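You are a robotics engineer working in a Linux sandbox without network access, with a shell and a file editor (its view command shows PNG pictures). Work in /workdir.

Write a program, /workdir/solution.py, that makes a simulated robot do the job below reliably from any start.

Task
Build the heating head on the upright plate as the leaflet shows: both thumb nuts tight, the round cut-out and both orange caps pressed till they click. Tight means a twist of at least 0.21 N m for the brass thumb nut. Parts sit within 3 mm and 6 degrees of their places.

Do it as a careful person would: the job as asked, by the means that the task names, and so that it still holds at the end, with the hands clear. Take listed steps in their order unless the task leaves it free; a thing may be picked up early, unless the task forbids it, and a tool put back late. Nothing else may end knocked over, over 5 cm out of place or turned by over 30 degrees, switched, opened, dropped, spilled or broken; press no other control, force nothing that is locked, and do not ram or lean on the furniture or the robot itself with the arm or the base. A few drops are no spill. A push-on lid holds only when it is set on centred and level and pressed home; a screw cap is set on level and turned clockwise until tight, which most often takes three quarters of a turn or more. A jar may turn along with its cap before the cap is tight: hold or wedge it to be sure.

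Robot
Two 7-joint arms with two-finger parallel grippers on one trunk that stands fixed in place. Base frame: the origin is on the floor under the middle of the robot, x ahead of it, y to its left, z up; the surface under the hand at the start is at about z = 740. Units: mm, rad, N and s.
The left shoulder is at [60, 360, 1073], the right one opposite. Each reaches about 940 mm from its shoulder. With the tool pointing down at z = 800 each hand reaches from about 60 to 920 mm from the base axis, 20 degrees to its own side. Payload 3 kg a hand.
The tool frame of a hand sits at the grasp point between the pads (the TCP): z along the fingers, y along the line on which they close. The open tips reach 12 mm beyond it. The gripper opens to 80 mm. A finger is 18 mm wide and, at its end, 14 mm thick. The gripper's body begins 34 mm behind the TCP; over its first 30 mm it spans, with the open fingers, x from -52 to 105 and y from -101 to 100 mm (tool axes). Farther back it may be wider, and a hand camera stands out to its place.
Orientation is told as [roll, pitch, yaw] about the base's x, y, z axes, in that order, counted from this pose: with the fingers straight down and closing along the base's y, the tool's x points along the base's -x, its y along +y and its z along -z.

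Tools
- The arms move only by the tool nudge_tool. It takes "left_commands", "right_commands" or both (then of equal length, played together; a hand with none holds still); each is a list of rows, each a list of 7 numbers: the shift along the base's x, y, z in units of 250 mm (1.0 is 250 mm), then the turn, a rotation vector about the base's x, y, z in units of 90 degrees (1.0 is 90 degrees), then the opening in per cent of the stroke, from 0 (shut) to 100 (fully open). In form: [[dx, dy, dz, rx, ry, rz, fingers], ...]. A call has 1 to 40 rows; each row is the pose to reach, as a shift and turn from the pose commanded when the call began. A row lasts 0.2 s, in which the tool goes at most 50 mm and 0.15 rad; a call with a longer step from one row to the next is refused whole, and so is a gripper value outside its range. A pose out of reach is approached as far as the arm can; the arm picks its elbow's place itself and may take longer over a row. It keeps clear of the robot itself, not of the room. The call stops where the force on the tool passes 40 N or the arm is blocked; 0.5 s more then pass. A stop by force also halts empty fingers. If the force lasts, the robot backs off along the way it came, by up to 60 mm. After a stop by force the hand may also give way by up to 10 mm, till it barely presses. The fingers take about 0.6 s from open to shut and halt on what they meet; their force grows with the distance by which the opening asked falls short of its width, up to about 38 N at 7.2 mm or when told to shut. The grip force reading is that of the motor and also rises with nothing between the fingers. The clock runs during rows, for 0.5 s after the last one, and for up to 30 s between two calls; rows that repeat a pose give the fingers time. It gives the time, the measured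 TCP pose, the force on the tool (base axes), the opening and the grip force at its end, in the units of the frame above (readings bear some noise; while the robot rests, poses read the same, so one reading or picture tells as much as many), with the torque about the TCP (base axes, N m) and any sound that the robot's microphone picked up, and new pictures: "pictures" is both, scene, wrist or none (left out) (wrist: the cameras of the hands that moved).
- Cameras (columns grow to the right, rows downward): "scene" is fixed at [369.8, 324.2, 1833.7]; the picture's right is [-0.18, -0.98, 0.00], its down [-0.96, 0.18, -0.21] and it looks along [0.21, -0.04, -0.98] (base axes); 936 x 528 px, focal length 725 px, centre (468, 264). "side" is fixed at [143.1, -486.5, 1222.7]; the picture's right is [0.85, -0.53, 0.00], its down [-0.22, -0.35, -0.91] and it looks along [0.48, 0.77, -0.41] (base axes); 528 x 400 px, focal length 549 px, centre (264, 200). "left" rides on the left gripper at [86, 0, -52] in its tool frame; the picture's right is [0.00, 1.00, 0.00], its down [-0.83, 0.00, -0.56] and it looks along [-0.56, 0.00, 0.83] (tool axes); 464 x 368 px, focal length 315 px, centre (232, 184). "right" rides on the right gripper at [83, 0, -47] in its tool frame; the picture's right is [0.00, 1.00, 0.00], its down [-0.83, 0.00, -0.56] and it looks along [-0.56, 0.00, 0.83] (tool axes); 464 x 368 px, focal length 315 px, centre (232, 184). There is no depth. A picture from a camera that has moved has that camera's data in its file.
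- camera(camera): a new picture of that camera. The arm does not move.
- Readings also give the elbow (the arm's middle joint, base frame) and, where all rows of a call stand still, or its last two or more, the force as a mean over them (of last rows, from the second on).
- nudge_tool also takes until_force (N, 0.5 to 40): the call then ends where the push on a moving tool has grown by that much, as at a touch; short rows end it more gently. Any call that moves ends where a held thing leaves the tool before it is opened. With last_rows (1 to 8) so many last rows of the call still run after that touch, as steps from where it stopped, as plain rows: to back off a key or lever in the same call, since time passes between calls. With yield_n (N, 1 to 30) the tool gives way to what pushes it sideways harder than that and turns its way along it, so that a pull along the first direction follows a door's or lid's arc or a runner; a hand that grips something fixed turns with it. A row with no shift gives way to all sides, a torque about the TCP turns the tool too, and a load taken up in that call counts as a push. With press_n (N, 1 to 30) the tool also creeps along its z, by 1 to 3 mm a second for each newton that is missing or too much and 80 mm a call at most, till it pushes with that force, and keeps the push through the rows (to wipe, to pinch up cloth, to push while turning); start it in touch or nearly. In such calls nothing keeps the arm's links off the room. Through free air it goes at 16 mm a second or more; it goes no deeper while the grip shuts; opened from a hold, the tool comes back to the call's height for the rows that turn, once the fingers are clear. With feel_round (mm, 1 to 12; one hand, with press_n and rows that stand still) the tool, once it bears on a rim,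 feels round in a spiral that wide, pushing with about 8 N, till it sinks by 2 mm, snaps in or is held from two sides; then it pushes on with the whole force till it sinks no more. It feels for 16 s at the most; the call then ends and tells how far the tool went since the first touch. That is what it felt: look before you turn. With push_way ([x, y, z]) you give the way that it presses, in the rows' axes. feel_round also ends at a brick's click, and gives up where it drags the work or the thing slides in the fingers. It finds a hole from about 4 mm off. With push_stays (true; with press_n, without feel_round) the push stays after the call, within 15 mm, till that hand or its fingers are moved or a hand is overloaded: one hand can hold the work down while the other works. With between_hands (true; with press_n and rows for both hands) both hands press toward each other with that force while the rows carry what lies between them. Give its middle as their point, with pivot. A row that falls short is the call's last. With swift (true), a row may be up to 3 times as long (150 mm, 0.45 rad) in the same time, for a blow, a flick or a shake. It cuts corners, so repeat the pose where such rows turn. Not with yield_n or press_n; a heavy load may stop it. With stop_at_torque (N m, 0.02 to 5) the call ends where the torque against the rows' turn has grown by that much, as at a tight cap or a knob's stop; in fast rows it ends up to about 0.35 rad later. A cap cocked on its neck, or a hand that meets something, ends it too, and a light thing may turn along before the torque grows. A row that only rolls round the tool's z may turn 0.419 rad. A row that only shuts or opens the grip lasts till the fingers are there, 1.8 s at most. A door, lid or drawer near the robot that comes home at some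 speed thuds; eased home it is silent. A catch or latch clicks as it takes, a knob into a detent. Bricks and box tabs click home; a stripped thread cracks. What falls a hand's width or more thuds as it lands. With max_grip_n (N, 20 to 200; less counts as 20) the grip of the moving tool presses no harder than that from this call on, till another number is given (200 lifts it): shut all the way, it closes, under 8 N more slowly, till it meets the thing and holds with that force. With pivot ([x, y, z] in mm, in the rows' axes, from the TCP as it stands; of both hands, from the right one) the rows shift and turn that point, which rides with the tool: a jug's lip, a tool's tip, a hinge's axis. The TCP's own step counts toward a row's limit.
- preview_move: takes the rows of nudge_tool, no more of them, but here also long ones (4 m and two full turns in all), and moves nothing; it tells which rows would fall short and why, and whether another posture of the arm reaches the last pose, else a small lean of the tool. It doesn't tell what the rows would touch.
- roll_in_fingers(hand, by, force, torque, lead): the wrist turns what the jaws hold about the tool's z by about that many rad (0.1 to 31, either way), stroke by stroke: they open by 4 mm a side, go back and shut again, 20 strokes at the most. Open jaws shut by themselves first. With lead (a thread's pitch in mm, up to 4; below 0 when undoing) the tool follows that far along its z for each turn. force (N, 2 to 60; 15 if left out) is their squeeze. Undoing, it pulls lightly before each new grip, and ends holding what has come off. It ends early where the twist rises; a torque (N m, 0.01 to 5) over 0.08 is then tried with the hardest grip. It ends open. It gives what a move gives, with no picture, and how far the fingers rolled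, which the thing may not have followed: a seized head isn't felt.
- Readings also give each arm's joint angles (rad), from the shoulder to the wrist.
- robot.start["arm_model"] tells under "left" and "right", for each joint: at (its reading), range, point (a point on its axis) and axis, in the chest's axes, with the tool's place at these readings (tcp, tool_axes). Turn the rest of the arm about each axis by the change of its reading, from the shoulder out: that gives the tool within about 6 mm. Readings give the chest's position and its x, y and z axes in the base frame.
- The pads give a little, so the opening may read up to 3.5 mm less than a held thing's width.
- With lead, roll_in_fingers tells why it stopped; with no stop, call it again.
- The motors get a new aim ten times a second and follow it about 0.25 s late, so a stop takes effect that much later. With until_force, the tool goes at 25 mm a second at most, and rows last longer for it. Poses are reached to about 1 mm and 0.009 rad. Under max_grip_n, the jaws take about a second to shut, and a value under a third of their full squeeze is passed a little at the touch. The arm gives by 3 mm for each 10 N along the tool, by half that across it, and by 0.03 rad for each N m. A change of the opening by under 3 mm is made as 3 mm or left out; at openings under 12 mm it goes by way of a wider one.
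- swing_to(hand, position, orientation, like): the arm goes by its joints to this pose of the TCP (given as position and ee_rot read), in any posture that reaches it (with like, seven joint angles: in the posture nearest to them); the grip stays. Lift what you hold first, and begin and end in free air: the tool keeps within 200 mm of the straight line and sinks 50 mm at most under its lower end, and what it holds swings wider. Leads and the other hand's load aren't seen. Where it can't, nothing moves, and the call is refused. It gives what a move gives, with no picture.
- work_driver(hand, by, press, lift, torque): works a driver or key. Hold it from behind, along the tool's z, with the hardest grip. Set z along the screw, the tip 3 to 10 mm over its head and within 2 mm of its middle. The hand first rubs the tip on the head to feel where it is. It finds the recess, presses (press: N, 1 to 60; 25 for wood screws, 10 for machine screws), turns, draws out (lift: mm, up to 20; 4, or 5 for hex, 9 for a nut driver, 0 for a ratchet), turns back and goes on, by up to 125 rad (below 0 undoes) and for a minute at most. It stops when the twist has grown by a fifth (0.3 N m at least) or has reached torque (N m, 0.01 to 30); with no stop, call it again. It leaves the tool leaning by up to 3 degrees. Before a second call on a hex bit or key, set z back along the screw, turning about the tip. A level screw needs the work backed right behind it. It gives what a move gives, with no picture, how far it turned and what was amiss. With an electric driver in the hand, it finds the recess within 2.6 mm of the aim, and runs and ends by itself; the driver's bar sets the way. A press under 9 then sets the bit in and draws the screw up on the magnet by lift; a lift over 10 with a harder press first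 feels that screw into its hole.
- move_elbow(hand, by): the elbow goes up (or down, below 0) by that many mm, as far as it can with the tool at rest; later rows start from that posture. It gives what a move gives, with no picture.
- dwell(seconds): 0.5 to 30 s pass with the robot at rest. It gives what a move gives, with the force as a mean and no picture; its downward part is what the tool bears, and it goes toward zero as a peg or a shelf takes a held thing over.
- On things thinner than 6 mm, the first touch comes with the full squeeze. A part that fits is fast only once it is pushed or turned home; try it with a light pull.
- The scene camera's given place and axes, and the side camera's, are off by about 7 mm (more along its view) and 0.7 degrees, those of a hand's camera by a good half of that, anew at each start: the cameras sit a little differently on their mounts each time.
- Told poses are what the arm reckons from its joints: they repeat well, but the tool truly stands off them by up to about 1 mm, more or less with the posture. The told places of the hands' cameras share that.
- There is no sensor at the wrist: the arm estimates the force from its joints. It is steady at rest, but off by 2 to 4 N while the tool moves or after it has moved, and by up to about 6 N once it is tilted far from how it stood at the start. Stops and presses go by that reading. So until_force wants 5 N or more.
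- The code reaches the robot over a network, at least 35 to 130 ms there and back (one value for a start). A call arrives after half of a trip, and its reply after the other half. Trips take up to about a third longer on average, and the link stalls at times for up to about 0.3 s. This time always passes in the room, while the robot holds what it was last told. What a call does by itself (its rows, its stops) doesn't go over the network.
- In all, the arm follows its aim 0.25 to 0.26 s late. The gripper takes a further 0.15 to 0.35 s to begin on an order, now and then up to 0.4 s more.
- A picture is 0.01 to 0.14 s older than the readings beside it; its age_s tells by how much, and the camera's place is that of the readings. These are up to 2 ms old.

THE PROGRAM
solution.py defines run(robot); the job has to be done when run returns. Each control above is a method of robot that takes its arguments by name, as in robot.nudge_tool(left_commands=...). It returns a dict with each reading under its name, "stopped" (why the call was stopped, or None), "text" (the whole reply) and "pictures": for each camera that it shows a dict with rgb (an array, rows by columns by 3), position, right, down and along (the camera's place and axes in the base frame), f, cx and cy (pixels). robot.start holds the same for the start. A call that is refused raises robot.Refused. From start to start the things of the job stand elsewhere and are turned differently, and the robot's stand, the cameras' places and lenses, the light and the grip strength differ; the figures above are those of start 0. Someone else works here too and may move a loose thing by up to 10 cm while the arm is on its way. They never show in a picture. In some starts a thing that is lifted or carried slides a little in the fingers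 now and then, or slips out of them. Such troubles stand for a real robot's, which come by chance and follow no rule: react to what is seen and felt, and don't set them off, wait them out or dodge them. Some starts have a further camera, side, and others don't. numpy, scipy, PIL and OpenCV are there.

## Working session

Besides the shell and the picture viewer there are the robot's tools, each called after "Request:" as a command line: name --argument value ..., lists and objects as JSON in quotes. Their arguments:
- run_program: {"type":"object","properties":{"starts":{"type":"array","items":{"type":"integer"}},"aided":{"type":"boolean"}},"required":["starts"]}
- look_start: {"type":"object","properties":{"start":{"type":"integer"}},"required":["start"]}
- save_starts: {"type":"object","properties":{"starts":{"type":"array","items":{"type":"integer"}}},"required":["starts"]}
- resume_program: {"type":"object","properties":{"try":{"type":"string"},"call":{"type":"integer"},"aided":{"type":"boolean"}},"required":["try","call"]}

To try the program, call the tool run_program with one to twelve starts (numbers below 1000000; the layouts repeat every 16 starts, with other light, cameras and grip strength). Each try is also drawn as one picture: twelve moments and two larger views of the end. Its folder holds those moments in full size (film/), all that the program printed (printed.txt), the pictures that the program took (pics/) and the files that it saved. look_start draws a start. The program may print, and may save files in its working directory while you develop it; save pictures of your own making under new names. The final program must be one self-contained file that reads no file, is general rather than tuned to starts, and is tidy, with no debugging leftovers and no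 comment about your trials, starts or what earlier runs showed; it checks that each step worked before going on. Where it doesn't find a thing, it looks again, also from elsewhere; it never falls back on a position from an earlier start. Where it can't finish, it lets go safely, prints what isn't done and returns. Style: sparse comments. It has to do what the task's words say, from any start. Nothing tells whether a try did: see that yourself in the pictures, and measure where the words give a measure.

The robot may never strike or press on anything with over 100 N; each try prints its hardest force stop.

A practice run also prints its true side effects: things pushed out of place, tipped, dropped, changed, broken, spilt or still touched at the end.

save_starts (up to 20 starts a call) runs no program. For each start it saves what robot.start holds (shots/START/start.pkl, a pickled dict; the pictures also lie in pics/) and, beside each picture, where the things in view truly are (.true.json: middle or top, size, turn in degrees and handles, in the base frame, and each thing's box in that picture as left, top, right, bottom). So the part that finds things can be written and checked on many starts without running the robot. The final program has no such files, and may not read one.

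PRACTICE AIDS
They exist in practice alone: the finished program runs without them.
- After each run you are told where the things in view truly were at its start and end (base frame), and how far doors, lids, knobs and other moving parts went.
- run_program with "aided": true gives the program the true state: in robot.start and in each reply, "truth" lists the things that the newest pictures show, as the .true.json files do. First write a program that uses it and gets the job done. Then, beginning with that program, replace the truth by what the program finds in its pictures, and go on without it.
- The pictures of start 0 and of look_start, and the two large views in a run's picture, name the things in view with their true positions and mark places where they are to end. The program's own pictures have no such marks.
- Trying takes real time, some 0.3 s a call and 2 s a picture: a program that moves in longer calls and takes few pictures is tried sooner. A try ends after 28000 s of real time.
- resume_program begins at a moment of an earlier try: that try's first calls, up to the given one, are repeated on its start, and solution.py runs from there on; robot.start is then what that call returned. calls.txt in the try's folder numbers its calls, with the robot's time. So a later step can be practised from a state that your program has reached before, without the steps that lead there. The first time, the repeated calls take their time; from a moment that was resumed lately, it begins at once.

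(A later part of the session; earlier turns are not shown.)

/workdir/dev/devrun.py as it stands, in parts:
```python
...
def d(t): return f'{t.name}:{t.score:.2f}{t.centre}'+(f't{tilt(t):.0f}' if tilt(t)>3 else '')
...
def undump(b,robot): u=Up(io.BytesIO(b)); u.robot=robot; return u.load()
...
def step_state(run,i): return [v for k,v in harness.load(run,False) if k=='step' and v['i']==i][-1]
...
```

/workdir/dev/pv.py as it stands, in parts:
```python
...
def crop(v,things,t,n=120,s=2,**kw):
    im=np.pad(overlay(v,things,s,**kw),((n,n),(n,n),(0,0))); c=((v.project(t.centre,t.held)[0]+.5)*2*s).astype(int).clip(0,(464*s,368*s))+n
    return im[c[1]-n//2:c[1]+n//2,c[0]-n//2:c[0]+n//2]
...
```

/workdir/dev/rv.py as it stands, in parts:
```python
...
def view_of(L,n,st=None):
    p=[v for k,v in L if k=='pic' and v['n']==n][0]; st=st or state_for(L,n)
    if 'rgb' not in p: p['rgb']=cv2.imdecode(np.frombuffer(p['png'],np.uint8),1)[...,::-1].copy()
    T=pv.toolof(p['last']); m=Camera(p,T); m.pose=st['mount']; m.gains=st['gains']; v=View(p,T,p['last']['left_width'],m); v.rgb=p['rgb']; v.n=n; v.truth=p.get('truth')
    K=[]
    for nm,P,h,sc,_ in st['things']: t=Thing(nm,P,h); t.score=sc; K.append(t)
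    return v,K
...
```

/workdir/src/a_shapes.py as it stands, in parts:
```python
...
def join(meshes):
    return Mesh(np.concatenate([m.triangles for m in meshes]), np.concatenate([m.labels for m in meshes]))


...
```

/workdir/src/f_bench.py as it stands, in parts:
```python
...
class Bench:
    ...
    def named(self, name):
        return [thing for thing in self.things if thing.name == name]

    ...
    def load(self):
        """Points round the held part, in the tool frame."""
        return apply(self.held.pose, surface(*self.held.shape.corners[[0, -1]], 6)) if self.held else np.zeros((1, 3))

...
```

View /workdir/v/a.png

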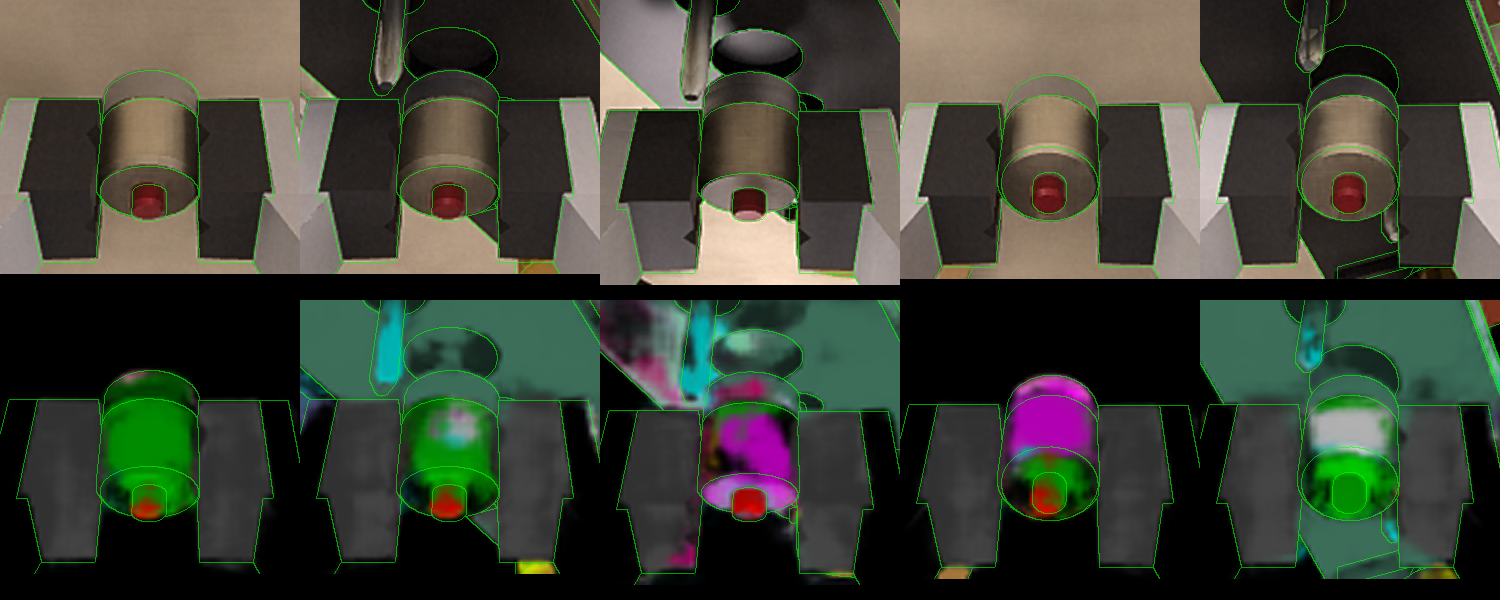

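```bash
cd /workdir/dev; cat joblab.py; cat net.py | head -120; ls -la ../data | head -40; free -m
```

```text
"""labels for the pictures of job runs: joblab.py show RUN n,n.. | gen RUN.."""
from devrun import *
import pv,rv,synth
from lib import sheet
IGN=66; C=CLASSES.index
BALL=lathe('bead',[(np.sin(a),-np.cos(a)) for a in np.linspace(0,np.pi,7)],count=12)
def ball(c,r): return Thing('x',shift(*c),False,Mesh(BALL.triangles*r,IGN))
def short(x): return [k for k,v in pv.NAMES.items() if x['name'].endswith(v)][0]
def tl(P): return angle_between(P[:3,2],Z)/DEG
def tilt_off(name,P,x):
    a=tl(P); return min(abs(a-x['tilt']),abs(180-a-x['tilt'])) if name in EITHER_WAY_UP else abs(a-x['tilt'])
def mk(n,P,h=False,sc=0): t=Thing(n,P,h); t.score=sc; return t
EXTRA=('nut','cap','cutout')
class Run:
    def __init__(s,run):
        s.L=harness.load(run,False); s.S=[v for k,v in s.L if k=='state']; s.pics={v['n']:v for k,v in s.L if k=='pic'}
        seen={}
        for st in s.S:
            for n,P,h,sc,hd in st['things']:
                if n in HOLDS and not hd: seen[P.tobytes()]=(mk(n,P,h,sc),st['n'])
        s.pool=list(seen.values())
    def scene(s,n):
        st=rv.state_for(s.L,n); v,K=rv.view_of(s.L,n,st); s.pics[n].pop('rgb'); heads=[t for t,x in zip(K,st['things']) if x[4]]
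        fix=[t for t in K if t.name not in HOLDS and t not in heads]; plate=heads[0]; head=[plate]; loose=[]; held=None; U=[]; used=[]
        def seat(name,c):
            for sp in STEPS:
                if sp.name==name:
                    t=Thing(name,plate.pose@pose(sp.seat)); t.place=pose(sp.seat)
                    if norm(t.centre-c)<(3.2 if name!='tag' else 6): return t
        holding=[t for t in K if t.held]
        for x in v.truth or []:
            name,c=short(x),np.array(x['centre']); t=seat(name,c); used.append((name,c))
            if t and x['tilt']%180<8 or t and name in EITHER_WAY_UP and x['tilt']>172:
                if name=='sensor': t.place=t.place@turn(Z,x['yaw']*DEG-heading(plate.pose[:3,0]))
                own=[h for h in heads if h.name==name and norm(h.centre-c)<3]
                if own and name=='tag': t.place=inverse(plate.pose)@own[0].pose
                head.append(t); continue
            if norm(c-v.tool[:3,3])<(70 if name in LARGE else 35) and c[2]>TABLE+20 and holding and holding[0].name==name:
                cand=[holding[0]]+[t for t,m in s.pool if t.held and t.name==name and abs(m-n)<25]
                e=[norm(apply(v.tool,t.centre)-c)+.15*tilt_off(name,v.tool@t.pose,x)+.3*(i>0) for i,t in enumerate(cand)]
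                if min(e)<3.0: held=mk(name,cand[np.argmin(e)].pose,True); continue
            else:
                cand=[t for t,m in s.pool if not t.held and t.name==name and norm(t.centre-c)<2.6 and tilt_off(name,t.pose,x)<8]
                if cand: b=max(cand,key=lambda t:t.score-.1*norm(t.centre-c)); loose.append(mk(name,b.pose)); continue
                if x['tilt']<3 and name not in LARGE+('tag',): loose.append(mk(name,pose(c-MESHES[name].corners.mean(0)))); continue
            U.append(ball(c,norm(np.ptp(MESHES[name].corners,axis=0))/2+3))
        odd=[]
        for name in EXTRA:
            w=lambda t:apply(v.tool,t.centre) if t.held else t.centre
            c=[t for t in K if t.name==name and not any(norm(w(t)-p)<(9 if m==name else 6) for m,p in used) and (t.held or t in heads or t.centre[2]<775 and t.score>.5 and t.centre[0]>295 and t.centre[1]>-150)]
            if not c: odd.append(name); continue
            t=max(c,key=lambda t:t.score+2*t.held+(t in heads))
            if t.held: held=t
            elif t in heads: t.place=inverse(plate.pose)@t.pose; q=seat(name,t.centre); head.append(q or t)
            else:
                loose.append(t)
                if t.score<.65: odd.append(name)
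        others=fix+loose+[held]*bool(held)
        whole=Thing('head',plate.pose,shape=join([p.shape.at(p.place) for p in head])); fit([whole],windows_on([whole],[v],others,detail=2),(1,1,.7,.004,.015,.015),(3,2,1.2),play=.05)
        for p in head: p.pose=whole.pose@p.place
        K=others+head; weak=[]
        for t in K:
            W=windows_on([t],[v],K,detail=2)
            if not W: continue
            t.score,area=agreement(t,W)
            if area<8: continue
            if t is not plate:
                spread=(.5,.5,.3,.012,.012,.15 if t.name in('tag','sensor') else .01) if t in head else (.4,.3,.6,.01,.02,.01) if t.held else (.7,.7,.5,.01,.01,.01)
                P=t.pose; fit([t],W,spread,(2,1.5,1.2),play=.05); sc=agreement(t,W)[0]
                if sc<t.score-.01: t.pose=P
                else: t.score=sc
            if t.score<.45 and t.name in HOLDS: weak.append(t)
        for t in list(weak):
            if t.name in EXTRA and t in loose and t.score<.2 and not any(m==t.name and norm(t.centre-p)<4 for m,p in used): K.remove(t); weak.remove(t); U.append(ball(t.centre,20)); odd.append(t.name)
        return v,K,U,odd,weak
def labels(v,K,unknown=(),odd=(),weak=()):
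    w=Window(v,(),(),detail=1); w.scale=4; w.backdrop=(-1,0,0.)
    o,l,near=w.draw([*K,v.fingers]); l=np.where(near>0,l,0).astype('u1')
    P=cv2.resize(v.classes,None,fx=4,fy=4,interpolation=cv2.INTER_LINEAR); best=P.argmax(-1); fg=P[...,0]<128
    u,r=np.meshgrid((np.arange(l.shape[1])+.5)/4-.5,(np.arange(l.shape[0])+.5)/4-.5); cam=v.camera()
    ray=np.dstack([(u-v.centre[0])/v.focal,(r-v.centre[1])/v.focal,np.ones_like(u)])@cam[:3,:3].T
    G=cam[:3,3]+ray*((TABLE-cam[2,3])/np.minimum(ray[...,2],-1e-3))[...,None]
    D=lambda m,k:cv2.dilate(m.astype('u1'),cv2.getStructuringElement(cv2.MORPH_ELLIPSE,(2*k+1,2*k+1)))>0
    free=near==0; other=free&(G[...,1]<-60)&~D(l>2,6); onT=(G[...,0]>290)&(G[...,0]<1000)&(G[...,1]>-750)
    out=l.copy(); keep=np.isin(best,[C('wood'),C('leaflet'),C('base')])
    out[other&fg&onT]=np.where(keep,best*3,C('clutter')*3)[other&fg&onT]
    wood=other&(best==C('wood')); out[other&D(wood,3)&D(~wood,3)]=IGN; out[other&(best==C('leaflet'))]=IGN
    out[other&~onT&fg]=IGN; out[other&(np.abs(P[...,0]-128.)<70)]=IGN
    out[free&D(l//3==C('leaflet'),4)]=IGN
    lf=[t for t in K if t.name=='leaflet']; U=list(unknown)+[Thing('x',t.pose,False,Mesh(prism(rectangle(165,175)+(160,0),0,3,'bead').triangles,IGN)+Mesh(prism(rectangle(90,175)+(220,0),0,230,'bead').triangles,IGN)) for t in lf]
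    if U:
        _,_,n2=w.draw(U); out[(n2>near)&((l//3!=C('leaflet'))|(n2>near*1.3))&(~free|~other|fg)]=IGN
        _,_,n3=w.draw(list(unknown)); out[n3>near]=IGN
    for n in odd: out[D((P[...,C(n)]>60)&~D((l>5)&(l//3!=C('wood'))&(l//3!=C('base')),3)&(G[...,0]>290)&(G[...,1]<950),12)]=IGN
    for t in weak:
        m=o==K.index(t); out[D(m,2)&D(~m,2)]=IGN
    return out
def paint(l): return np.where((l==IGN)[...,None],np.array([0,90,90],'u1'),synth.colour(np.where(l==IGN,0,l)))
def white(v): return (v.rgb*v.mount.gains).clip(0,255).astype('u1')
RARE=np.array([0,.02,.03,.06,1,.03,.5,1,1,.8,1.3,.2,.12,.12,1.2,2,.7,1.5,1,1,.02,.12,0])
def crops(v,lab,r,n):
    im=white(v); cl=np.minimum(lab[2::4,2::4]//3,22); cnt=np.bincount(cl.ravel(),minlength=23); p=(RARE/np.sqrt(cnt+16))[cl]
    err=(1-np.take_along_axis(v.classes,np.minimum(cl,21)[...,None],-1)[...,0]/255)*(cl<22); err=cv2.erode(err,np.ones((2,2)))**2
    e=err*(RARE[cl]+RARE[v.classes.argmax(-1)]+.03); p=(p/p.sum()+e/(e.sum()+30)).ravel()+1e-9; out=[]
    for i in r.choice(len(p),n,p=p/p.sum()):
        y,x=(np.array(divmod(i,cl.shape[1]))*2+r.normal(0,18,2)-72).astype(int).clip(0,(368-144,464-144))
        out.append((cv2.imencode('.jpg',im[y:y+144,x:x+144],[cv2.IMWRITE_JPEG_QUALITY,98,cv2.IMWRITE_JPEG_SAMPLING_FACTOR,cv2.IMWRITE_JPEG_SAMPLING_FACTOR_444])[1].tobytes(),cv2.imencode('.png',lab[2*y:2*y+288,2*x:2*x+288])[1].tobytes()))
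    return out
if __name__=='__main__':
    if sys.argv[1]=='show':
        R=Run(sys.argv[2]); cols=[]
        for n in eval(sys.argv[3]+','):
            v,K,U,odd,weak=R.scene(n); print(n,len(U),odd,[d(t) for t in weak]); lab=labels(v,K,U,odd,weak); cols.append(np.vstack([pv.overlay(v,K,1),paint(lab)[::2,::2]]))
        cv2.imwrite('/workdir/v/a.png',np.hstack(cols)[...,::-1])
    else:
        r=np.random.default_rng(1)
        for run in sys.argv[2:]:
            R=Run(run); A=[]; last=R.S[-1]['n']; dull=0
            for n,p in R.pics.items():
                if n<4 or n>last or not p.get('truth'): continue
                v,K,U,odd,weak=R.scene(n); close=min(norm(v.camera()[:3,3]-(apply(v.tool,t.centre) if t.held else t.centre)) for t in K if t.name in HOLDS)<190
                A+=crops(v,labels(v,K,U,odd,weak),r,12 if close else 7)
            A=[A[i] for i in r.permutation(len(A))]
            for f in glob.glob(f'/workdir/data/real_j{run}_*.pkl'): os.remove(f)
            k=max(1,round(len(A)/400))
            for i in range(k): pickle.dump(A[i::k],open(f'/workdir/data/real_j{run}_{i}.pkl','wb'))
            print(run,len(A),f'{time.process_time():.0f}s',flush=True)
import os; os.environ['OPENBLAS_NUM_THREADS']='1'
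import sys,time,pickle,glob
import numpy as np, cv2
cv2.setNumThreads(1)
from scipy.linalg.blas import sgemm
f4=np.float32
NC=22
C1,C2,C3,C4=24,32,40,40
SHAPES=dict(stem=(9,12,C1),e1=(9,C1,C1),dn2=(1,4*C1,C2),e2=(9,C2,C2),dn3=(1,4*C2,C3),e3=(9,C3,C3),dn4=(1,4*C3,C4),e4=(9,C4,C4),f4=(9,C4,C4),
            up3=(1,C4,C3),d3=(9,C3,C3),up2=(1,C3,C2),d2=(9,C2,C2),up1=(1,C2,C1),d1=(9,C1,32),head=(1,32,NC+3))
def init(r):
    P={}
    for k,(t,a,b) in SHAPES.items():
        g=.5 if k[0] in 'ef' or k in('d3','d2') or k[:2]=='up' else 1
        P[k]=(r.normal(0,g*np.sqrt(2/(t*a)),(t,a,b))).astype(f4); P[k+'b']=np.zeros(b,f4)
    return P
def s2d(x): n,h,w,c=x.shape; return x.reshape(n,h//2,2,w//2,2,c).transpose(0,1,3,2,4,5).reshape(n,h//2,w//2,4*c)
def d2s(x): n,h,w,c=x.shape; return x.reshape(n,h,w,2,2,c//4).transpose(0,1,3,2,4,5).reshape(n,2*h,2*w,c//4)
def padflat(x):
    n,h,w,c=x.shape; m=n*(h+1)*(w+1); b=np.zeros((m+2*(w+2),c),f4); b[w+2:w+2+m].reshape(n,h+1,w+1,c)[:,:h,:w]=x; return b,m
def offs(w): return [(dy*(w+1)+dx) for dy in range(3) for dx in range(3)]
CH=1024
class Net:
    def __init__(s,P): s.P=P; s.G={k:np.zeros_like(v) for k,v in P.items()}
    def conv(s,k,x):
        W=s.P[k]; n,h,w,c=x.shape
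        if len(W)==1:
            x=np.ascontiguousarray(x).reshape(-1,c); s.c[k]=x; y=x@W[0]; y+=s.P[k+'b']; return y.reshape(n,h,w,-1)
        b,m=padflat(x); s.c[k]=b; y=np.empty((m,W.shape[2]),f4); y[:]=s.P[k+'b']; O=offs(w); ch=min(CH,900000//(W.shape[1]*W.shape[2]))
        for a in range(0,m,ch):
            e=min(m,a+ch); yy=y[a:e].T
            for t,o in enumerate(O): sgemm(1.,W[t].T,b[a+o:e+o].T,1.,yy,overwrite_c=1)
        return y.reshape(n,h+1,w+1,-1)[:,:h,:w]
    def back(s,k,g,need=True):
        W=s.P[k]; n,h,w,c=g.shape; b=s.c[k]; G=s.G[k]
        if len(W)==1:
            g=np.ascontiguousarray(g).reshape(-1,c); G[0]+=b.T@g; s.G[k+'b']+=np.ones(len(g),f4)@g; return (g@W[0].T).reshape(n,h,w,-1)
        gb,m=padflat(g); O=offs(w); s.G[k+'b']+=np.ones(len(gb),f4)@gb; y=np.zeros((m,W.shape[1]),f4) if need else None; WT=np.ascontiguousarray(W.transpose(0,2,1)); ch=min(CH,900000//(W.shape[1]*W.shape[2]))
        for a in range(0,m,ch):
            e=min(m,a+ch); gg=gb[a+w+2:e+w+2].T
            for t,o in enumerate(O): sgemm(1.,gg,b[a+o:e+o].T,1.,G[t].T,trans_b=1,overwrite_c=1)
            if need:
                yy=y[a:e].T
                for t,o in enumerate(O): sgemm(1.,WT[8-t].T,gb[a+o:e+o].T,1.,yy,overwrite_c=1)
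        return y.reshape(n,h+1,w+1,-1)[:,:h,:w] if need else None
    def relu(s,k,y): y=np.maximum(y,f4(0)); s.c[k+'r']=y; return y
    def res(s,k,x): return s.relu(k,s.conv(k,x)+x)
    def up(s,k,x,e):
        y=s.conv(k,x); n,h,w,c=y.shape; return (e.reshape(n,h,2,w,2,c)+y[:,:,None,:,None]).reshape(e.shape)
    def forward(s,x):
        s.c={}
        e1=s.res('e1',s.relu('stem',s.conv('stem',s2d(x))))
        e2=s.res('e2',s.relu('dn2',s.conv('dn2',s2d(e1))))
        e3=s.res('e3',s.relu('dn3',s.conv('dn3',s2d(e2))))
        e4=s.res('f4',s.res('e4',s.relu('dn4',s.conv('dn4',s2d(e3)))))
        d=s.res('d2',s.up('up2',s.res('d3',s.up('up3',e4,e3)),e2))
        return s.conv('head',s.relu('d1',s.conv('d1',s.up('up1',d,e1))))
    def backward(s,g):
        R=lambda k,g:g*(s.c[k+'r']>0)
        def res(k,g): g=R(k,g); return s.back(k,g)+g
        def pool(g): g=g[:,::2]+g[:,1::2]; return g[:,:,::2]+g[:,:,1::2]
        g1=s.back('d1',R('d1',s.back('head',g)))
        g2=res('d2',s.back('up1',pool(g1))); g3=res('d3',s.back('up2',pool(g2)))
        g=res('e4',res('f4',s.back('up3',pool(g3))))
        g=res('e3',d2s(s.back('dn4',R('dn4',g)))+g3)
        g=res('e2',d2s(s.back('dn3',R('dn3',g)))+g2)
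        g=res('e1',d2s(s.back('dn2',R('dn2',g)))+g1)
        s.back('stem',R('stem',g),False)
MIX=np.array([[1,1,1],[6,-6,0],[3,3,-6]],f4).T
def features(rgb): return np.log((rgb.astype(f4)+30)/np.array([170,160,145],f4))@MIX
def softmax(z): z=np.exp(z-z.max(-1,keepdims=True)); return z/z.sum(-1,keepdims=True)
def predict(P,rgb):
    z=Net(P).forward(features(rgb)[None])[0]; return softmax(z[...,:NC]),softmax(z[...,NC:])
NOISE=np.random.default_rng(0).normal(size=(512,512,4)).astype(f4)
def augment(im,r,real=False):
    x=im.astype(f4)
    if r.random()<(.25 if real else .7): x=cv2.GaussianBlur(x,(0,0),r.uniform(.3,1.0 if real else 1.45))
    if r.random()<(.1 if real else .35): x=cv2.addWeighted(x,1+(k:=r.uniform(.2,1)),cv2.GaussianBlur(x,(0,0),r.uniform(.7,1.5)),-k,0)
    k=.7 if real else 1; sat=1+r.normal(0,.08*k); M=(np.eye(3)*sat+(1-sat)/3)*np.exp(r.normal(0,.012,3)+r.normal(0,.015)*np.array([1,0,-1])+r.normal(0,.10*k))
    x=cv2.transform(x,np.c_[M.T,np.full(3,r.normal(0,5*k))]); h,w=x.shape[:2]; a,b=r.integers(0,512-h,2); n=NOISE[a:a+h,b:b+w]
    n=n[...,:3]*f4(r.uniform(0,1))+n[...,3:]*f4(r.uniform(.3,1))
    if r.random()<.5: n=cv2.GaussianBlur(n,(0,0),r.uniform(.4,.8))*f4(1.5)
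    x+=n*f4(r.uniform(0,1)**1.5*(3 if real else 5.5)); return x.clip(0,255)
CW=np.array([.35,.7,.6,.8,2.2,.6,1.2,1.8,1.8,1.5,2,1,.8,1,1.6,2.6,1.2,2,1.8,1.8,.35,.7,0],f4)
class Data:
    def __init__(s,pattern,r,n=6): s.pat,s.r,s.n,s.pool=pattern,r,n,[]
    def get(s):
        if not s.pool:
            F=glob.glob(s.pat)
            for f in s.r.permutation(F)[:s.n]: s.pool+=pickle.load(open(f,'rb'))
            s.pool=[s.pool[i] for i in s.r.permutation(len(s.pool))]
        a,b=s.pool.pop(); return cv2.imdecode(np.frombuffer(a,'u1'),1),cv2.imdecode(np.frombuffer(b,'u1'),0)
CELL={}
def example(im,lab,r,n,real=False):
    x=augment(im,r,real); a,b=r.integers(0,im.shape[0]-n+1,2); x=x[a:a+n,b:b+n]; lab=lab[2*a:2*(a+n),2*b:2*(b+n)]
    if r.random()<.5: x=x[:,::-1]; lab=lab[:,::-1]
    if n not in CELL: i=np.arange(2*n)//4; CELL[n]=(i[:,None]*(n//2)+i)
    m=(n//2)**2; cls=np.minimum(lab//3,NC); c=np.bincount((CELL[n]*(NC+1)+cls).ravel(),minlength=m*(NC+1)).reshape(m,NC+1).astype(f4)/16
    k=np.bincount((CELL[n]*4+np.where((cls<2)|(cls>=20),3,lab%3)).ravel(),minlength=m*4).reshape(m,4).astype(f4)/16
    w=cv2.dilate((c@CW).reshape(n//2,n//2),np.ones((3,3),'u1')).ravel()*(c[:,NC]==0)
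    return features(x),c[:,:NC],k[:,:3],w
def ns(G):
    A=G/(np.linalg.norm(G)+1e-12); t=A.shape[0]>A.shape[1]
    if t: A=A.T
    for _ in range(5): B=A@A.T; A=3.4445*A+(-4.775*B+2.0315*B@B)@A
    return A.T if t else A
def quant(W,step):
    s=np.maximum(np.sqrt((W**2).mean())*step,1e-6); return np.round(W/s).clip(-127,127)*s
def shared(P):
    import mmap
    out={}
    for k,v in P.items(): out[k]=np.frombuffer(mmap.mmap(-1,v.nbytes),f4).reshape(v.shape); out[k][:]=v
    return out
def train(out,minutes,lr,start=None,realp=0.,seed=0,batch=6,n=112,wd=.02):
    import multiprocessing as mp
    P=shared(pickle.load(open(start,'rb')) if start else init(np.random.default_rng(seed))); net=Net(P); G2=shared(net.G); O={}; here,there=mp.Pipe(); child=os.fork()==0
    r=np.random.default_rng([seed,child]); D=Data('/workdir/data/syn_*.pkl',r); DR=Data('/workdir/data/real_*.pkl',r,12); t0=time.time(); step=0; acc=np.zeros((2,3)); last=t0; one=np.ones(NC,f4)
    def work():
        for j in range(batch):
            real=r.random()<realp; x,c,k,w=example(*(DR if real else D).get(),r,n,real)
total 1158044
drwxr-xr-x  2 agent agent     4096 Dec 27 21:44 .
drwxr-xr-x 11 agent agent     4096 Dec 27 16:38 ..
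-rw-r--r--  1 agent agent  5765736 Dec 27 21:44 real_j027_start0_0.pkl
-rw-r--r--  1 agent agent  5794194 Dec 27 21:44 real_j027_start0_1.pkl
-rw-r--r--  1 agent agent  5725187 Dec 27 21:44 real_j027_start0_2.pkl
-rw-r--r--  1 agent agent  5782056 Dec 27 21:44 real_j027_start0_3.pkl
-rw-r--r--  1 agent agent  5726811 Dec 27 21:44 real_j027_start0_4.pkl
-rw-r--r--  1 agent agent  5719015 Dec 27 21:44 real_j027_start0_5.pkl
-rw-r--r--  1 agent agent  5090334 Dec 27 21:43 real_j028_start104_0.pkl
-rw-r--r--  1 agent agent  5043843 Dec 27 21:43 real_j028_start104_1.pkl
-rw-r--r--  1 agent agent  4991783 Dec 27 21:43 real_j028_start104_2.pkl
-rw-r--r--  1 agent agent  4973959 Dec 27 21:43 real_j028_start104_3.pkl
-rw-r--r--  1 agent agent  6082831 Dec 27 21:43 real_j028_start96_0.pkl
-rw-r--r--  1 agent agent  6100916 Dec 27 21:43 real_j028_start96_1.pkl
-rw-r--r--  1 agent agent  6080921 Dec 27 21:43 real_j028_start96_2.pkl
-rw-r--r--  1 agent agent  6111093 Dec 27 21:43 real_j028_start96_3.pkl
-rw-r--r--  1 agent agent  6057859 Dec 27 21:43 real_j028_start97_0.pkl
-rw-r--r--  1 agent agent  6081330 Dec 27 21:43 real_j028_start97_1.pkl
-rw-r--r--  1 agent agent  6086882 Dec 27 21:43 real_j028_start97_2.pkl
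-rw-r--r--  1 agent agent  5507526 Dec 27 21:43 real_j028_start99_0.pkl
-rw-r--r--  1 agent agent  5572840 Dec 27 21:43 real_j028_start99_1.pkl
-rw-r--r--  1 agent agent 14086700 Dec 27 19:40 real_s0.pkl
-rw-r--r--  1 agent agent 14270107 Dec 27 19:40 real_s1.pkl
-rw-r--r--  1 agent agent 14110496 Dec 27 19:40 real_s2.pkl
-rw-r--r--  1 agent agent 14254817 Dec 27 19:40 real_s3.pkl
-rw-r--r--  1 agent agent 12608213 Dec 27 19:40 real_s4.pkl
-rw-r--r--  1 agent agent     4162 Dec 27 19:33 scene_16.pk
-rw-r--r--  1 agent agent     4162 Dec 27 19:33 scene_17.pk
-rw-r--r--  1 agent agent     3998 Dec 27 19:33 scene_18.pk
-rw-r--r--  1 agent agent     4162 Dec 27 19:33 scene_19.pk
-rw-r--r--  1 agent agent     3998 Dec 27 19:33 scene_20.pk
-rw-r--r--  1 agent agent     3994 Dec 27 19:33 scene_21.pk
-rw-r--r--  1 agent agent     3994 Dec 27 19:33 scene_22.pk
-rw-r--r--  1 agent agent     3991 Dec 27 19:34 scene_23.pk
-rw-r--r--  1 agent agent     4162 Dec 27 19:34 scene_24.pk
-rw-r--r--  1 agent agent     4162 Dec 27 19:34 scene_25.pk
-rw-r--r--  1 agent agent     4162 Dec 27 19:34 scene_26.pk
-rw-r--r--  1 agent agent     4162 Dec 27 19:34 scene_27.pk
-rw-r--r--  1 agent agent     4162 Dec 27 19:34 scene_28.pk
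               total        used        free      shared  buff/cache   available
Mem:            3984         396        3453          13         364        3587
Swap:              0           0           0
```

```bash
cd /workdir/dev; nohup python3 joblab.py gen 029_start100 029_start102 029_start105 029_start106 029_start101 029_start103 > /tmp/gen.log 2>&1 &
cd /workdir; W=170 dev/lg 029_start103 392 565 | grep "^#" | grep -v "# head" | cut -c1-210 | head -50
```

```text
# verified tag:1.10[639.9 405.6 899.4] [-0.2  0.2  0.8]r[-0.3 -0.2  0.5]
# === STEP 11 washer call 392 cpu 131 mem 271
# review [395, 398] - washer:0.72[620.2  72.6 755.6]t59 + 
# review [401] -  + 
# review [401, 404] -  + 
# review [401, 404, 410] -  + 
# review [404, 410, 413] -  + bush:0.72[621.7  73.8 750.1]t34
# review [410, 413, 416] -  + 
# review [413, 416, 419] - bush:0.72[621.7  73.8 750.1]t34 + washer:0.85[620.6  70.9 751.6]t37 err[ 1.6 -1.1 -2.4]
# review [422, 425] - washer:0.85[620.6  70.9 751.6]t37 + 
# review [416, 419, 431] -  + washer:0.90[619.8  71.2 752.2]t46 err[ 0.8 -0.8 -1.8]
# review [419, 431, 435] -  + 
# review [431, 435, 440] -  + 
# review [435, 440, 443] -  + sensor:0.55[ 617.4 -122.9  746.7]t96
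# review [440, 443, 446] -  + 
# review [443, 446, 449] -  + 
# review [446, 449, 452] -  + 
# review [449, 452, 455] -  + 
# review [452, 455, 458] -  + 
# review [455, 458, 461] -  + 
# review [458, 461, 464] -  + 
# review [461, 464, 467] -  + 
# review [464, 467, 475] -  + 
# review [467, 475, 478] -  + 
# review [475, 478, 481] -  + 
# review [478, 481, 484] -  + 
# review [481, 484, 491] -  + 
# review [484, 491, 498] -  + 
# review [491, 498, 502] -  + 
# review [498, 502, 505] -  + 
# review [502, 505, 511] -  + 
# review [505, 511, 517] -  + 
# review [511, 517, 520] -  + 
# review [517, 520, 523] - sensor:0.55[ 617.4 -122.9  746.7]t96 + 
# review [520, 523, 526] -  + 
# review [523, 526, 529] -  + 
# review [526, 529, 532] -  + 
# review [529, 532, 535] -  + 
# review [532, 535, 538] -  + 
# review [535, 538, 541] -  + 
# review [538, 541, 544] -  + 
# review [541, 544, 547] -  + 
# review [544, 547, 550] -  + 
# review [547, 550, 553] -  + 
# review [550, 553, 556] -  + 
# review [553, 556, 559] -  + 
# review [556, 559, 562] -  + 
# Traceback (most recent call last):
```

```bash
cd /workdir/dev; cat > q.py <<'E'
from devrun import *
import rv,pv
L=harness.load('029_start103',False); cols=[]
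st=step_state('029_start103',11); job=undump(st['job'],None); w=job.named('washer')[0]; print(d(w))
for n in (395,398,419,422,425):
    v,K=rv.view_of(L,n); K=[k for k in K if k.name!='washer']
    cols.append(np.vstack([pv.crop(v,K,w,300,4,seg=g) for g in (0,1)]))
    print([x for x in v.truth if 'washer' in x['name']])
cv2.imwrite('/workdir/v/a.png',np.hstack(cols)[...,::-1])
E
python3 q.py; cat ../src/e_scene.py
```

```text
washer:0.72[620.15  72.55 755.58]t59
[{'name': 'steel washer', 'centre': [619.0, 72.0, 754.0], 'size': [16.0, 15.0, 2.0], 'yaw': -83.0, 'tilt': 49, 'foot_top_z': [747.0, 762.0]}]
[{'name': 'steel washer', 'centre': [619.0, 72.0, 754.0], 'size': [16.0, 15.0, 2.0], 'yaw': -83.0, 'tilt': 49, 'foot_top_z': [747.0, 762.0]}]
[{'name': 'steel washer', 'centre': [619.0, 72.0, 754.0], 'size': [16.0, 15.0, 2.0], 'yaw': -83.0, 'tilt': 49, 'foot_top_z': [747.0, 762.0]}]
[{'name': 'steel washer', 'centre': [619.0, 72.0, 754.0], 'size': [16.0, 15.0, 2.0], 'yaw': -83.0, 'tilt': 49, 'foot_top_z': [747.0, 762.0]}]
[{'name': 'steel washer', 'centre': [619.0, 72.0, 754.0], 'size': [16.0, 15.0, 2.0], 'yaw': -83.0, 'tilt': 49, 'foot_top_z': [747.0, 762.0]}]


# ---------------------------------------------------------------- finding things

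FIXTURES, LARGE = ("leaflet", "stand", "rack", "board"), ("shield", "pad", "flange", "element")
SCORE = attrgetter("score")
SHOWS_AS = {"stand": "plate", "rack": "wood", "board": "wood", "element": "tube"}
STANDING, LYING, FREE = (15, 15, 0.3, 0.01, 0.01, 1), (15, 15, 0.6, 0.06, 0.06, 1), (15, 15, 6, 0.6, 0.6, 1)


def postures(name):
    """The ways a thing may rest: its turn, how deep it sits in a hole, and the spread of that pose."""
    def round_about(tilt, count, sink=0.0, spread=STANDING, span=2 * np.pi):
        return [(turn(Z, span * i / count) @ tilt, sink, spread) for i in range(count)]

    level, side, over = np.eye(4), turn(Y, 90 * DEG), turn(X, np.pi)
    if name == "leaflet":
        return round_about(turn(Z, -np.pi / 3), 5, span=2.6)
    if name in FIXTURES:
        return round_about(level, 12)
    if name in ("shield", "pad", "flange"):
        return round_about(level, 6, span=np.pi) + round_about(over, 6 * (name != "pad"), span=np.pi)
    if name == "element":
        return round_about(level, 6, 30, LYING, np.pi) + round_about(side, 12, spread=LYING)
    if name == "tag":
        return round_about(level, 10) + [p for tilt in (over, turn(Y, 0.7), turn(Y, -0.7), turn(X, 0.9), turn(X, -0.9))
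                                         for p in round_about(tilt, 10, spread=FREE)]
    if name == "washer":
        return round_about(level, 1) + round_about(turn(Y, 0.8), 6, spread=FREE)
    if name in EITHER_WAY_UP:
        return round_about(level, 1) + round_about(side, 4, spread=LYING, span=np.pi)
    sunk = {"bush": 8, "link": 20, "sensor": 28}
    return (round_about(level, 1) + round_about(over, 1) + round_about(side, 8, spread=LYING)
            + round_about(level, int(name in sunk), sunk.get(name), LYING))


class Search:
    """Looks in some views for what the known things leave unexplained."""

    def __init__(self, views, known):
        self.views, self.known, self.ground = views, list(known), Terrain(known)
        self.windows = [Window(view, (), self.known, detail=1) for view in views]
        self.random = np.random.default_rng(0)

    def add(self, *things):
        self.known += things
        self.ground = Terrain(self.known)
        for window in self.windows:
            shown = list(filter(window.overlaps, things))
            if shown:
                window.backdrop = -1, *window.draw(shown)[1:]

    def unexplained(self, window, name):
        number = CLASSES.index(SHOWS_AS.get(name, name))
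        taken = cv2.dilate(KIN[number][window.backdrop[1] // 3].astype(np.uint8), np.ones((3, 3), np.uint8))
        return window.resemblance(number) * (1 - taken)

    def seeds(self, name, maps):
        """Places on the ground where a patch of that thing shows, the plainest first."""
        size, found = np.ptp(MESHES[name].corners, axis=0), []
        for window, seen in zip(self.windows, maps):
            count, patches, stats, middles = cv2.connectedComponentsWithStats((seen > 0.45).astype(np.uint8))
            camera, mass = window.view.camera(), ndimage.sum(seen ** 2, patches, range(count))
            for number in np.flatnonzero(stats[1:, cv2.CC_STAT_AREA] > 4) + 1:
                depths = np.arange(40, 700, 2.0)
                ray = apply(camera, np.outer(depths, [*(middles[number] - window.view.centre) / window.view.focal, 1]))
                hits = np.flatnonzero(ray[:, 2] < self.ground.heights(ray) + min(size[2] / 2, 16 if size[0] < 80 else 99))
                if len(hits):
                    share = mass[number] * (depths[hits[0]] / window.view.focal) ** 2 / (size[0] * size[1])
                    found.append((min(share, 1) * mass[number] / stats[number, cv2.CC_STAT_AREA], ray[hits[0]]))
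        return [point for worth, point in sorted(found, key=lambda f: -f[0]) if worth > 0.04]

    def support(self, name, maps, poses):
        """How much of a thing at each of these poses falls on what looks like it."""
        points, classes = MESHES[name].samples
        points = points[KIN[CLASSES.index(SHOWS_AS.get(name, name))][classes]]
        points, total = points @ poses[..., :3, :3].swapaxes(-1, -2) + poses[..., None, :3, 3], 0.0
        for window, seen in zip(self.windows, maps):
            inside, cells, depths = window.place(points)
            total += ((seen[cells] - 0.5) * inside * (window.backdrop[2][cells] * (depths - 3) < 1)).mean(-1)
        return total

    def guesses(self, name, maps, seed):
        """Rough poses near a seed, one for each likely posture, with their spreads."""
        shape, options = MESHES[name], postures(name)
        middle, reach = shape.corners.mean(0), shape.radius
        floor = TABLE if name in FIXTURES else float(self.ground.heights(seed))
        turns = np.array([tilt @ pose(-middle) for tilt, _, _ in options])
        state = np.array([(*seed[:2], floor - sink - apply(frame, shape.triangles)[..., 2].min(), 0)
                          for frame, (_, sink, _) in zip(turns, options)])
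        rounds = 5 + int(np.sqrt(reach))
        for scale in np.geomspace(1, 0.08, rounds):
            noise = self.random.normal(size=(len(state), 24, 4)) * (0.4 * reach + 3, 0.4 * reach + 3, 0, 0.3) * scale
            noise[:, 0] = 0
            tries = state[:, None] + noise
            poses = np.tile(np.eye(4), (*tries.shape[:2], 1, 1))
            poses[..., :3, 3] = tries[..., :3]
            poses[..., :3, :3] = Rotation.from_euler("z", tries[..., 3].ravel()).as_matrix().reshape(-1, 24, 3, 3)
            poses = poses @ turns[:, None]
            scores = self.support(name, maps, poses)
            best = np.arange(len(state)), scores.argmax(1)
            state = tries[best]
        scores, poses = scores[best], poses[best]
        order = np.argsort(-scores)[:11 if reach < 30 else 4]
        return [(Thing(name, poses[i]), options[i][2]) for i in order if scores[i] > max(0.05, 0.3 * scores.max())]

    def resolve(self, guesses, most=4):
        """Fits the guesses to the views that show most of them, and gives the one that agrees best."""
        first = guesses[0][0]
        windows = windows_on([thing for thing, _ in guesses], self.views, self.known, detail=2)
        windows = sorted(windows, key=lambda window: -agreement(first, [window])[1])[:most]
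        coarse = (6, 4, 3) if first.name in FIXTURES else (3,)
        for thing, spread in guesses:
            fit([thing], windows, spread, (*coarse, 2, 1.5, 1.2))
            thing.score = agreement(thing, windows)[0] - 0.04 * (spread == FREE)
        best = max((thing for thing, _ in guesses), key=SCORE)
        other = Thing(first.name, best.pose)
        if first.name in FIXTURES:
            other.move([0, 0, 0, 0, 0, np.pi * (first.name != "leaflet")])
        else:
            fit([other], windows, FREE, (2, 2, 1.5, 1.2, 1.2))
        other.score = agreement(other, windows)[0] - 0.04 * (first.name not in FIXTURES)
        return max(best, other, key=SCORE)

    def find(self, name, count=1):
        """Up to that many things of one kind, the best first."""
        maps, tried, found = [self.unexplained(window, name) for window in self.windows], [], []
        for seed in self.seeds(name, maps):
            if len(tried) > 2 * count + 8 or sum(thing.score > 0.7 for thing in distinct(found)) >= count:
                break
            if all(norm((seed - point)[:2]) > 0.8 * MESHES[name].radius + 3 for point in tried):
                tried.append(seed)
                guesses = self.guesses(name, maps, seed)
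                if guesses:
                    found.append(self.resolve(guesses))
                    tried += [found[-1].centre] * (found[-1].score > 0.5)
        margin = -150 if name == "leaflet" else -20
        return distinct(thing for thing in found if thing.score > 0.33 and on_worktop(thing.centre, margin))[:count]

    def find_parts(self):
        """All parts that show. The large ones come first, since small ones may lie on them."""
        parts = []
        for names in (LARGE, [name for name in HOLDS if name not in LARGE]):
            found = distinct(thing for name in names for thing in self.find(name, 1 + (name not in LARGE)))
            self.add(*found)
            parts += found
        return parts

    def clutter(self, earlier=None):
        """The heights of whatever else stands about: carved out of the views, or out of an earlier map."""
        places = np.moveaxis(np.indices(CELLS // 5), 0, -1) * 5.0 + CORNER + 2
        solid = Terrain([thing for thing in self.known if thing.name in HOLDS]).heights(places, 5) <= TABLE
        heights = np.full(CELLS // 5, TABLE, np.float32)
        maps = [(cv2.dilate(window.likelihood(np.arange(len(CLASSES)) > 1), np.ones((2, 2))),
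                 ndimage.maximum_filter(window.backdrop[2], 3)) for window in self.windows]
        for level in TABLE + np.cumsum(np.geomspace(3, 35, 22)):
            solid &= True if earlier is None else earlier > level
            points = np.column_stack([places[solid], np.full(solid.sum(), level)])
            odd, bare = np.zeros((2, len(points)))
            for window, (seen, drawn) in zip(self.windows, maps):
                inside, cells, depths = window.place(points)
                odd += inside & (drawn[cells] == 0) & (seen[cells] > 0.5)
                bare += inside & (drawn[cells] * depths < 1) & (seen[cells] < 0.3)
            solid[solid] = odd >= np.maximum(3 * bare, 2 if earlier is None else 0)
            heights[solid] = level + 3
        return heights


def distinct(things):
    """The best one of each group of things that claim the same room."""
    kept = []
    for thing in sorted(things, key=SCORE, reverse=True):
        if not any(coincide(thing, other) for other in kept):
            kept.append(thing)
    return kept


def coincide(a, b):
    """Whether the middle of one thing lies in the box of the other."""
    return any((np.abs(apply(inverse(one.pose), other.centre) - one.shape.corners.mean(0))
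                < np.ptp(one.shape.corners, axis=0) / 2 + 2).all() for one, other in ((a, b), (b, a)))
```

View /workdir/v/a.png

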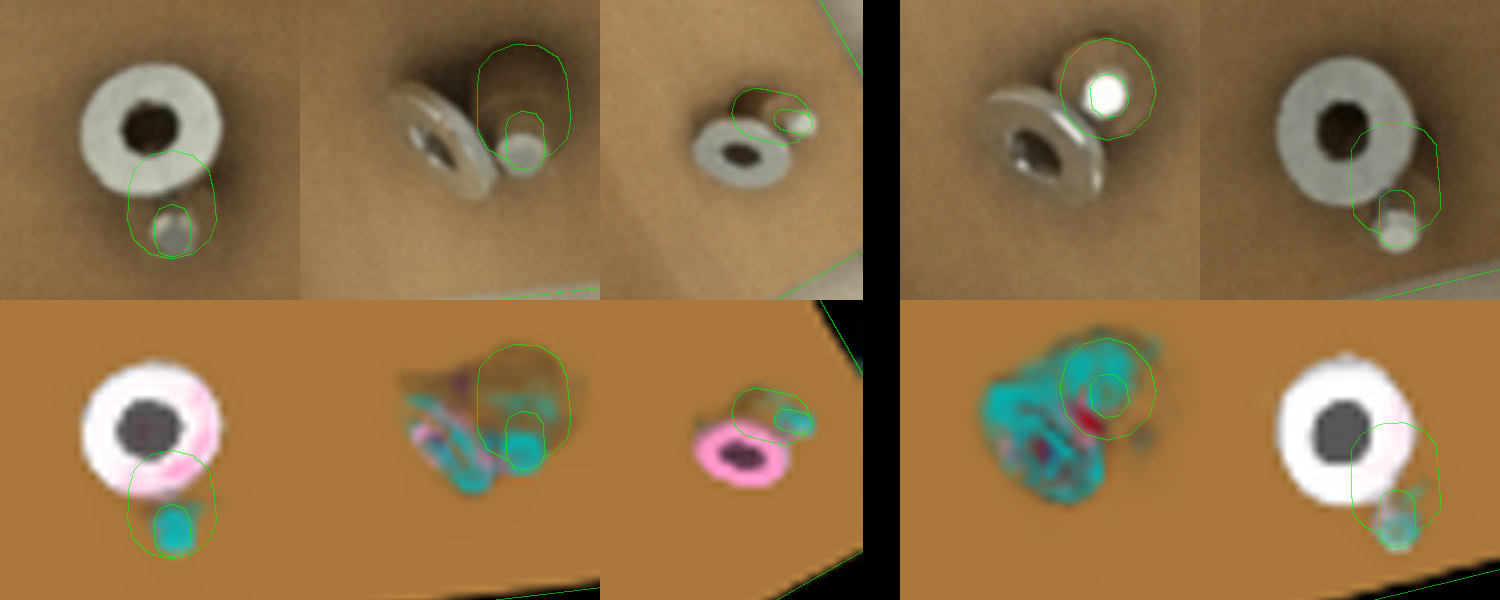

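```bash
cd /workdir/dev; cat > q.py <<'E'
import json,glob
for s in sorted(glob.glob('/workdir/shots/*'),key=lambda p:int(p.split('/')[-1])):
    f=glob.glob(s+'/**/*scene*.true.json',recursive=True)
    if not f: print(s,glob.glob(s+'/**',recursive=True)[:6]); continue
    T=json.load(open(f[0])); T=T if isinstance(T,list) else T.get('things',T)
    print(s.split('/')[-1],int(s.split('/')[-1])%16,' '.join(f"{x['name'].split()[-1]}:z{x['centre'][2]:.0f}t{x['tilt']}" for x in T if any(k in x['name'] for k in('washer','tag','nut')) or (x['tilt']%180>4 and 'cap' not in x['name'])))
E
python3 q.py; sed -n '/"board"/,+4p;/"washer"/,+1p' ../src/a_shapes.py | head -40
```

```text
0 0 tag:z753t0 washer:z749t0 nut:z747t0
1 1 tag:z753t0 washer:z749t0 nut:z747t0
2 2 tag:z753t0 washer:z749t0 nut:z747t0
3 3 tag:z753t0 washer:z749t0 nut:z747t0
4 4 tag:z753t0 washer:z749t0 nut:z747t0
5 5 tag:z758t51 washer:z749t0 nut:z747t0
6 6 tag:z757t50 washer:z749t0 nut:z747t0
7 7 tag:z753t0 washer:z754t49 nut:z747t0
8 8 tag:z760t18 washer:z749t0 nut:z747t0
9 9 tag:z761t21 washer:z749t0 nut:z747t0
10 10 tag:z762t23 washer:z749t0 nut:z747t0
11 11 tag:z753t0 washer:z749t0 nut:z747t0
12 12 tag:z763t0 washer:z749t0 nut:z747t0
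13 13 tag:z753t0 washer:z749t0 nut:z747t0
14 14 tag:z753t0 washer:z749t0 nut:z747t0
15 15 tag:z753t0 washer:z749t0 nut:z747t0
EITHER_WAY_UP = ("bead", "spacer", "washer", "pad")

    "plate": plate_mesh(), "holder": holder_mesh(), "rack": rack_mesh(), "board": board_mesh(),
    "leaflet": prism(rectangle(148.5, 210), -3, 0, "leaflet", SIDE).at(shift(z=5) @ turn(Y, -60 * DEG) @ shift(148.5)),
    "element": element_mesh(), "tag": tag_mesh(),
    "link": lathe("link", [(0, 0), (2.7, 0.01), (3.5, 0.8), (3.5, 22), (6.5, 22.01), (6.5, 36.2), (5.7, 37), (0, 37)]),
    "sensor": lathe("sensor", [(0, 0), (2.2, 0.01), (3, 1), (3, 30)])
    "washer": sleeve("washer", 7.9, 1.8, 3.4, 0.2),
    "nut": lathe("nut", [(0, 0), (3.7, 0), (7, 0), (7, 5), (13.3, 5), (14, 5.7), (14, 14.3), (13.3, 15),
```

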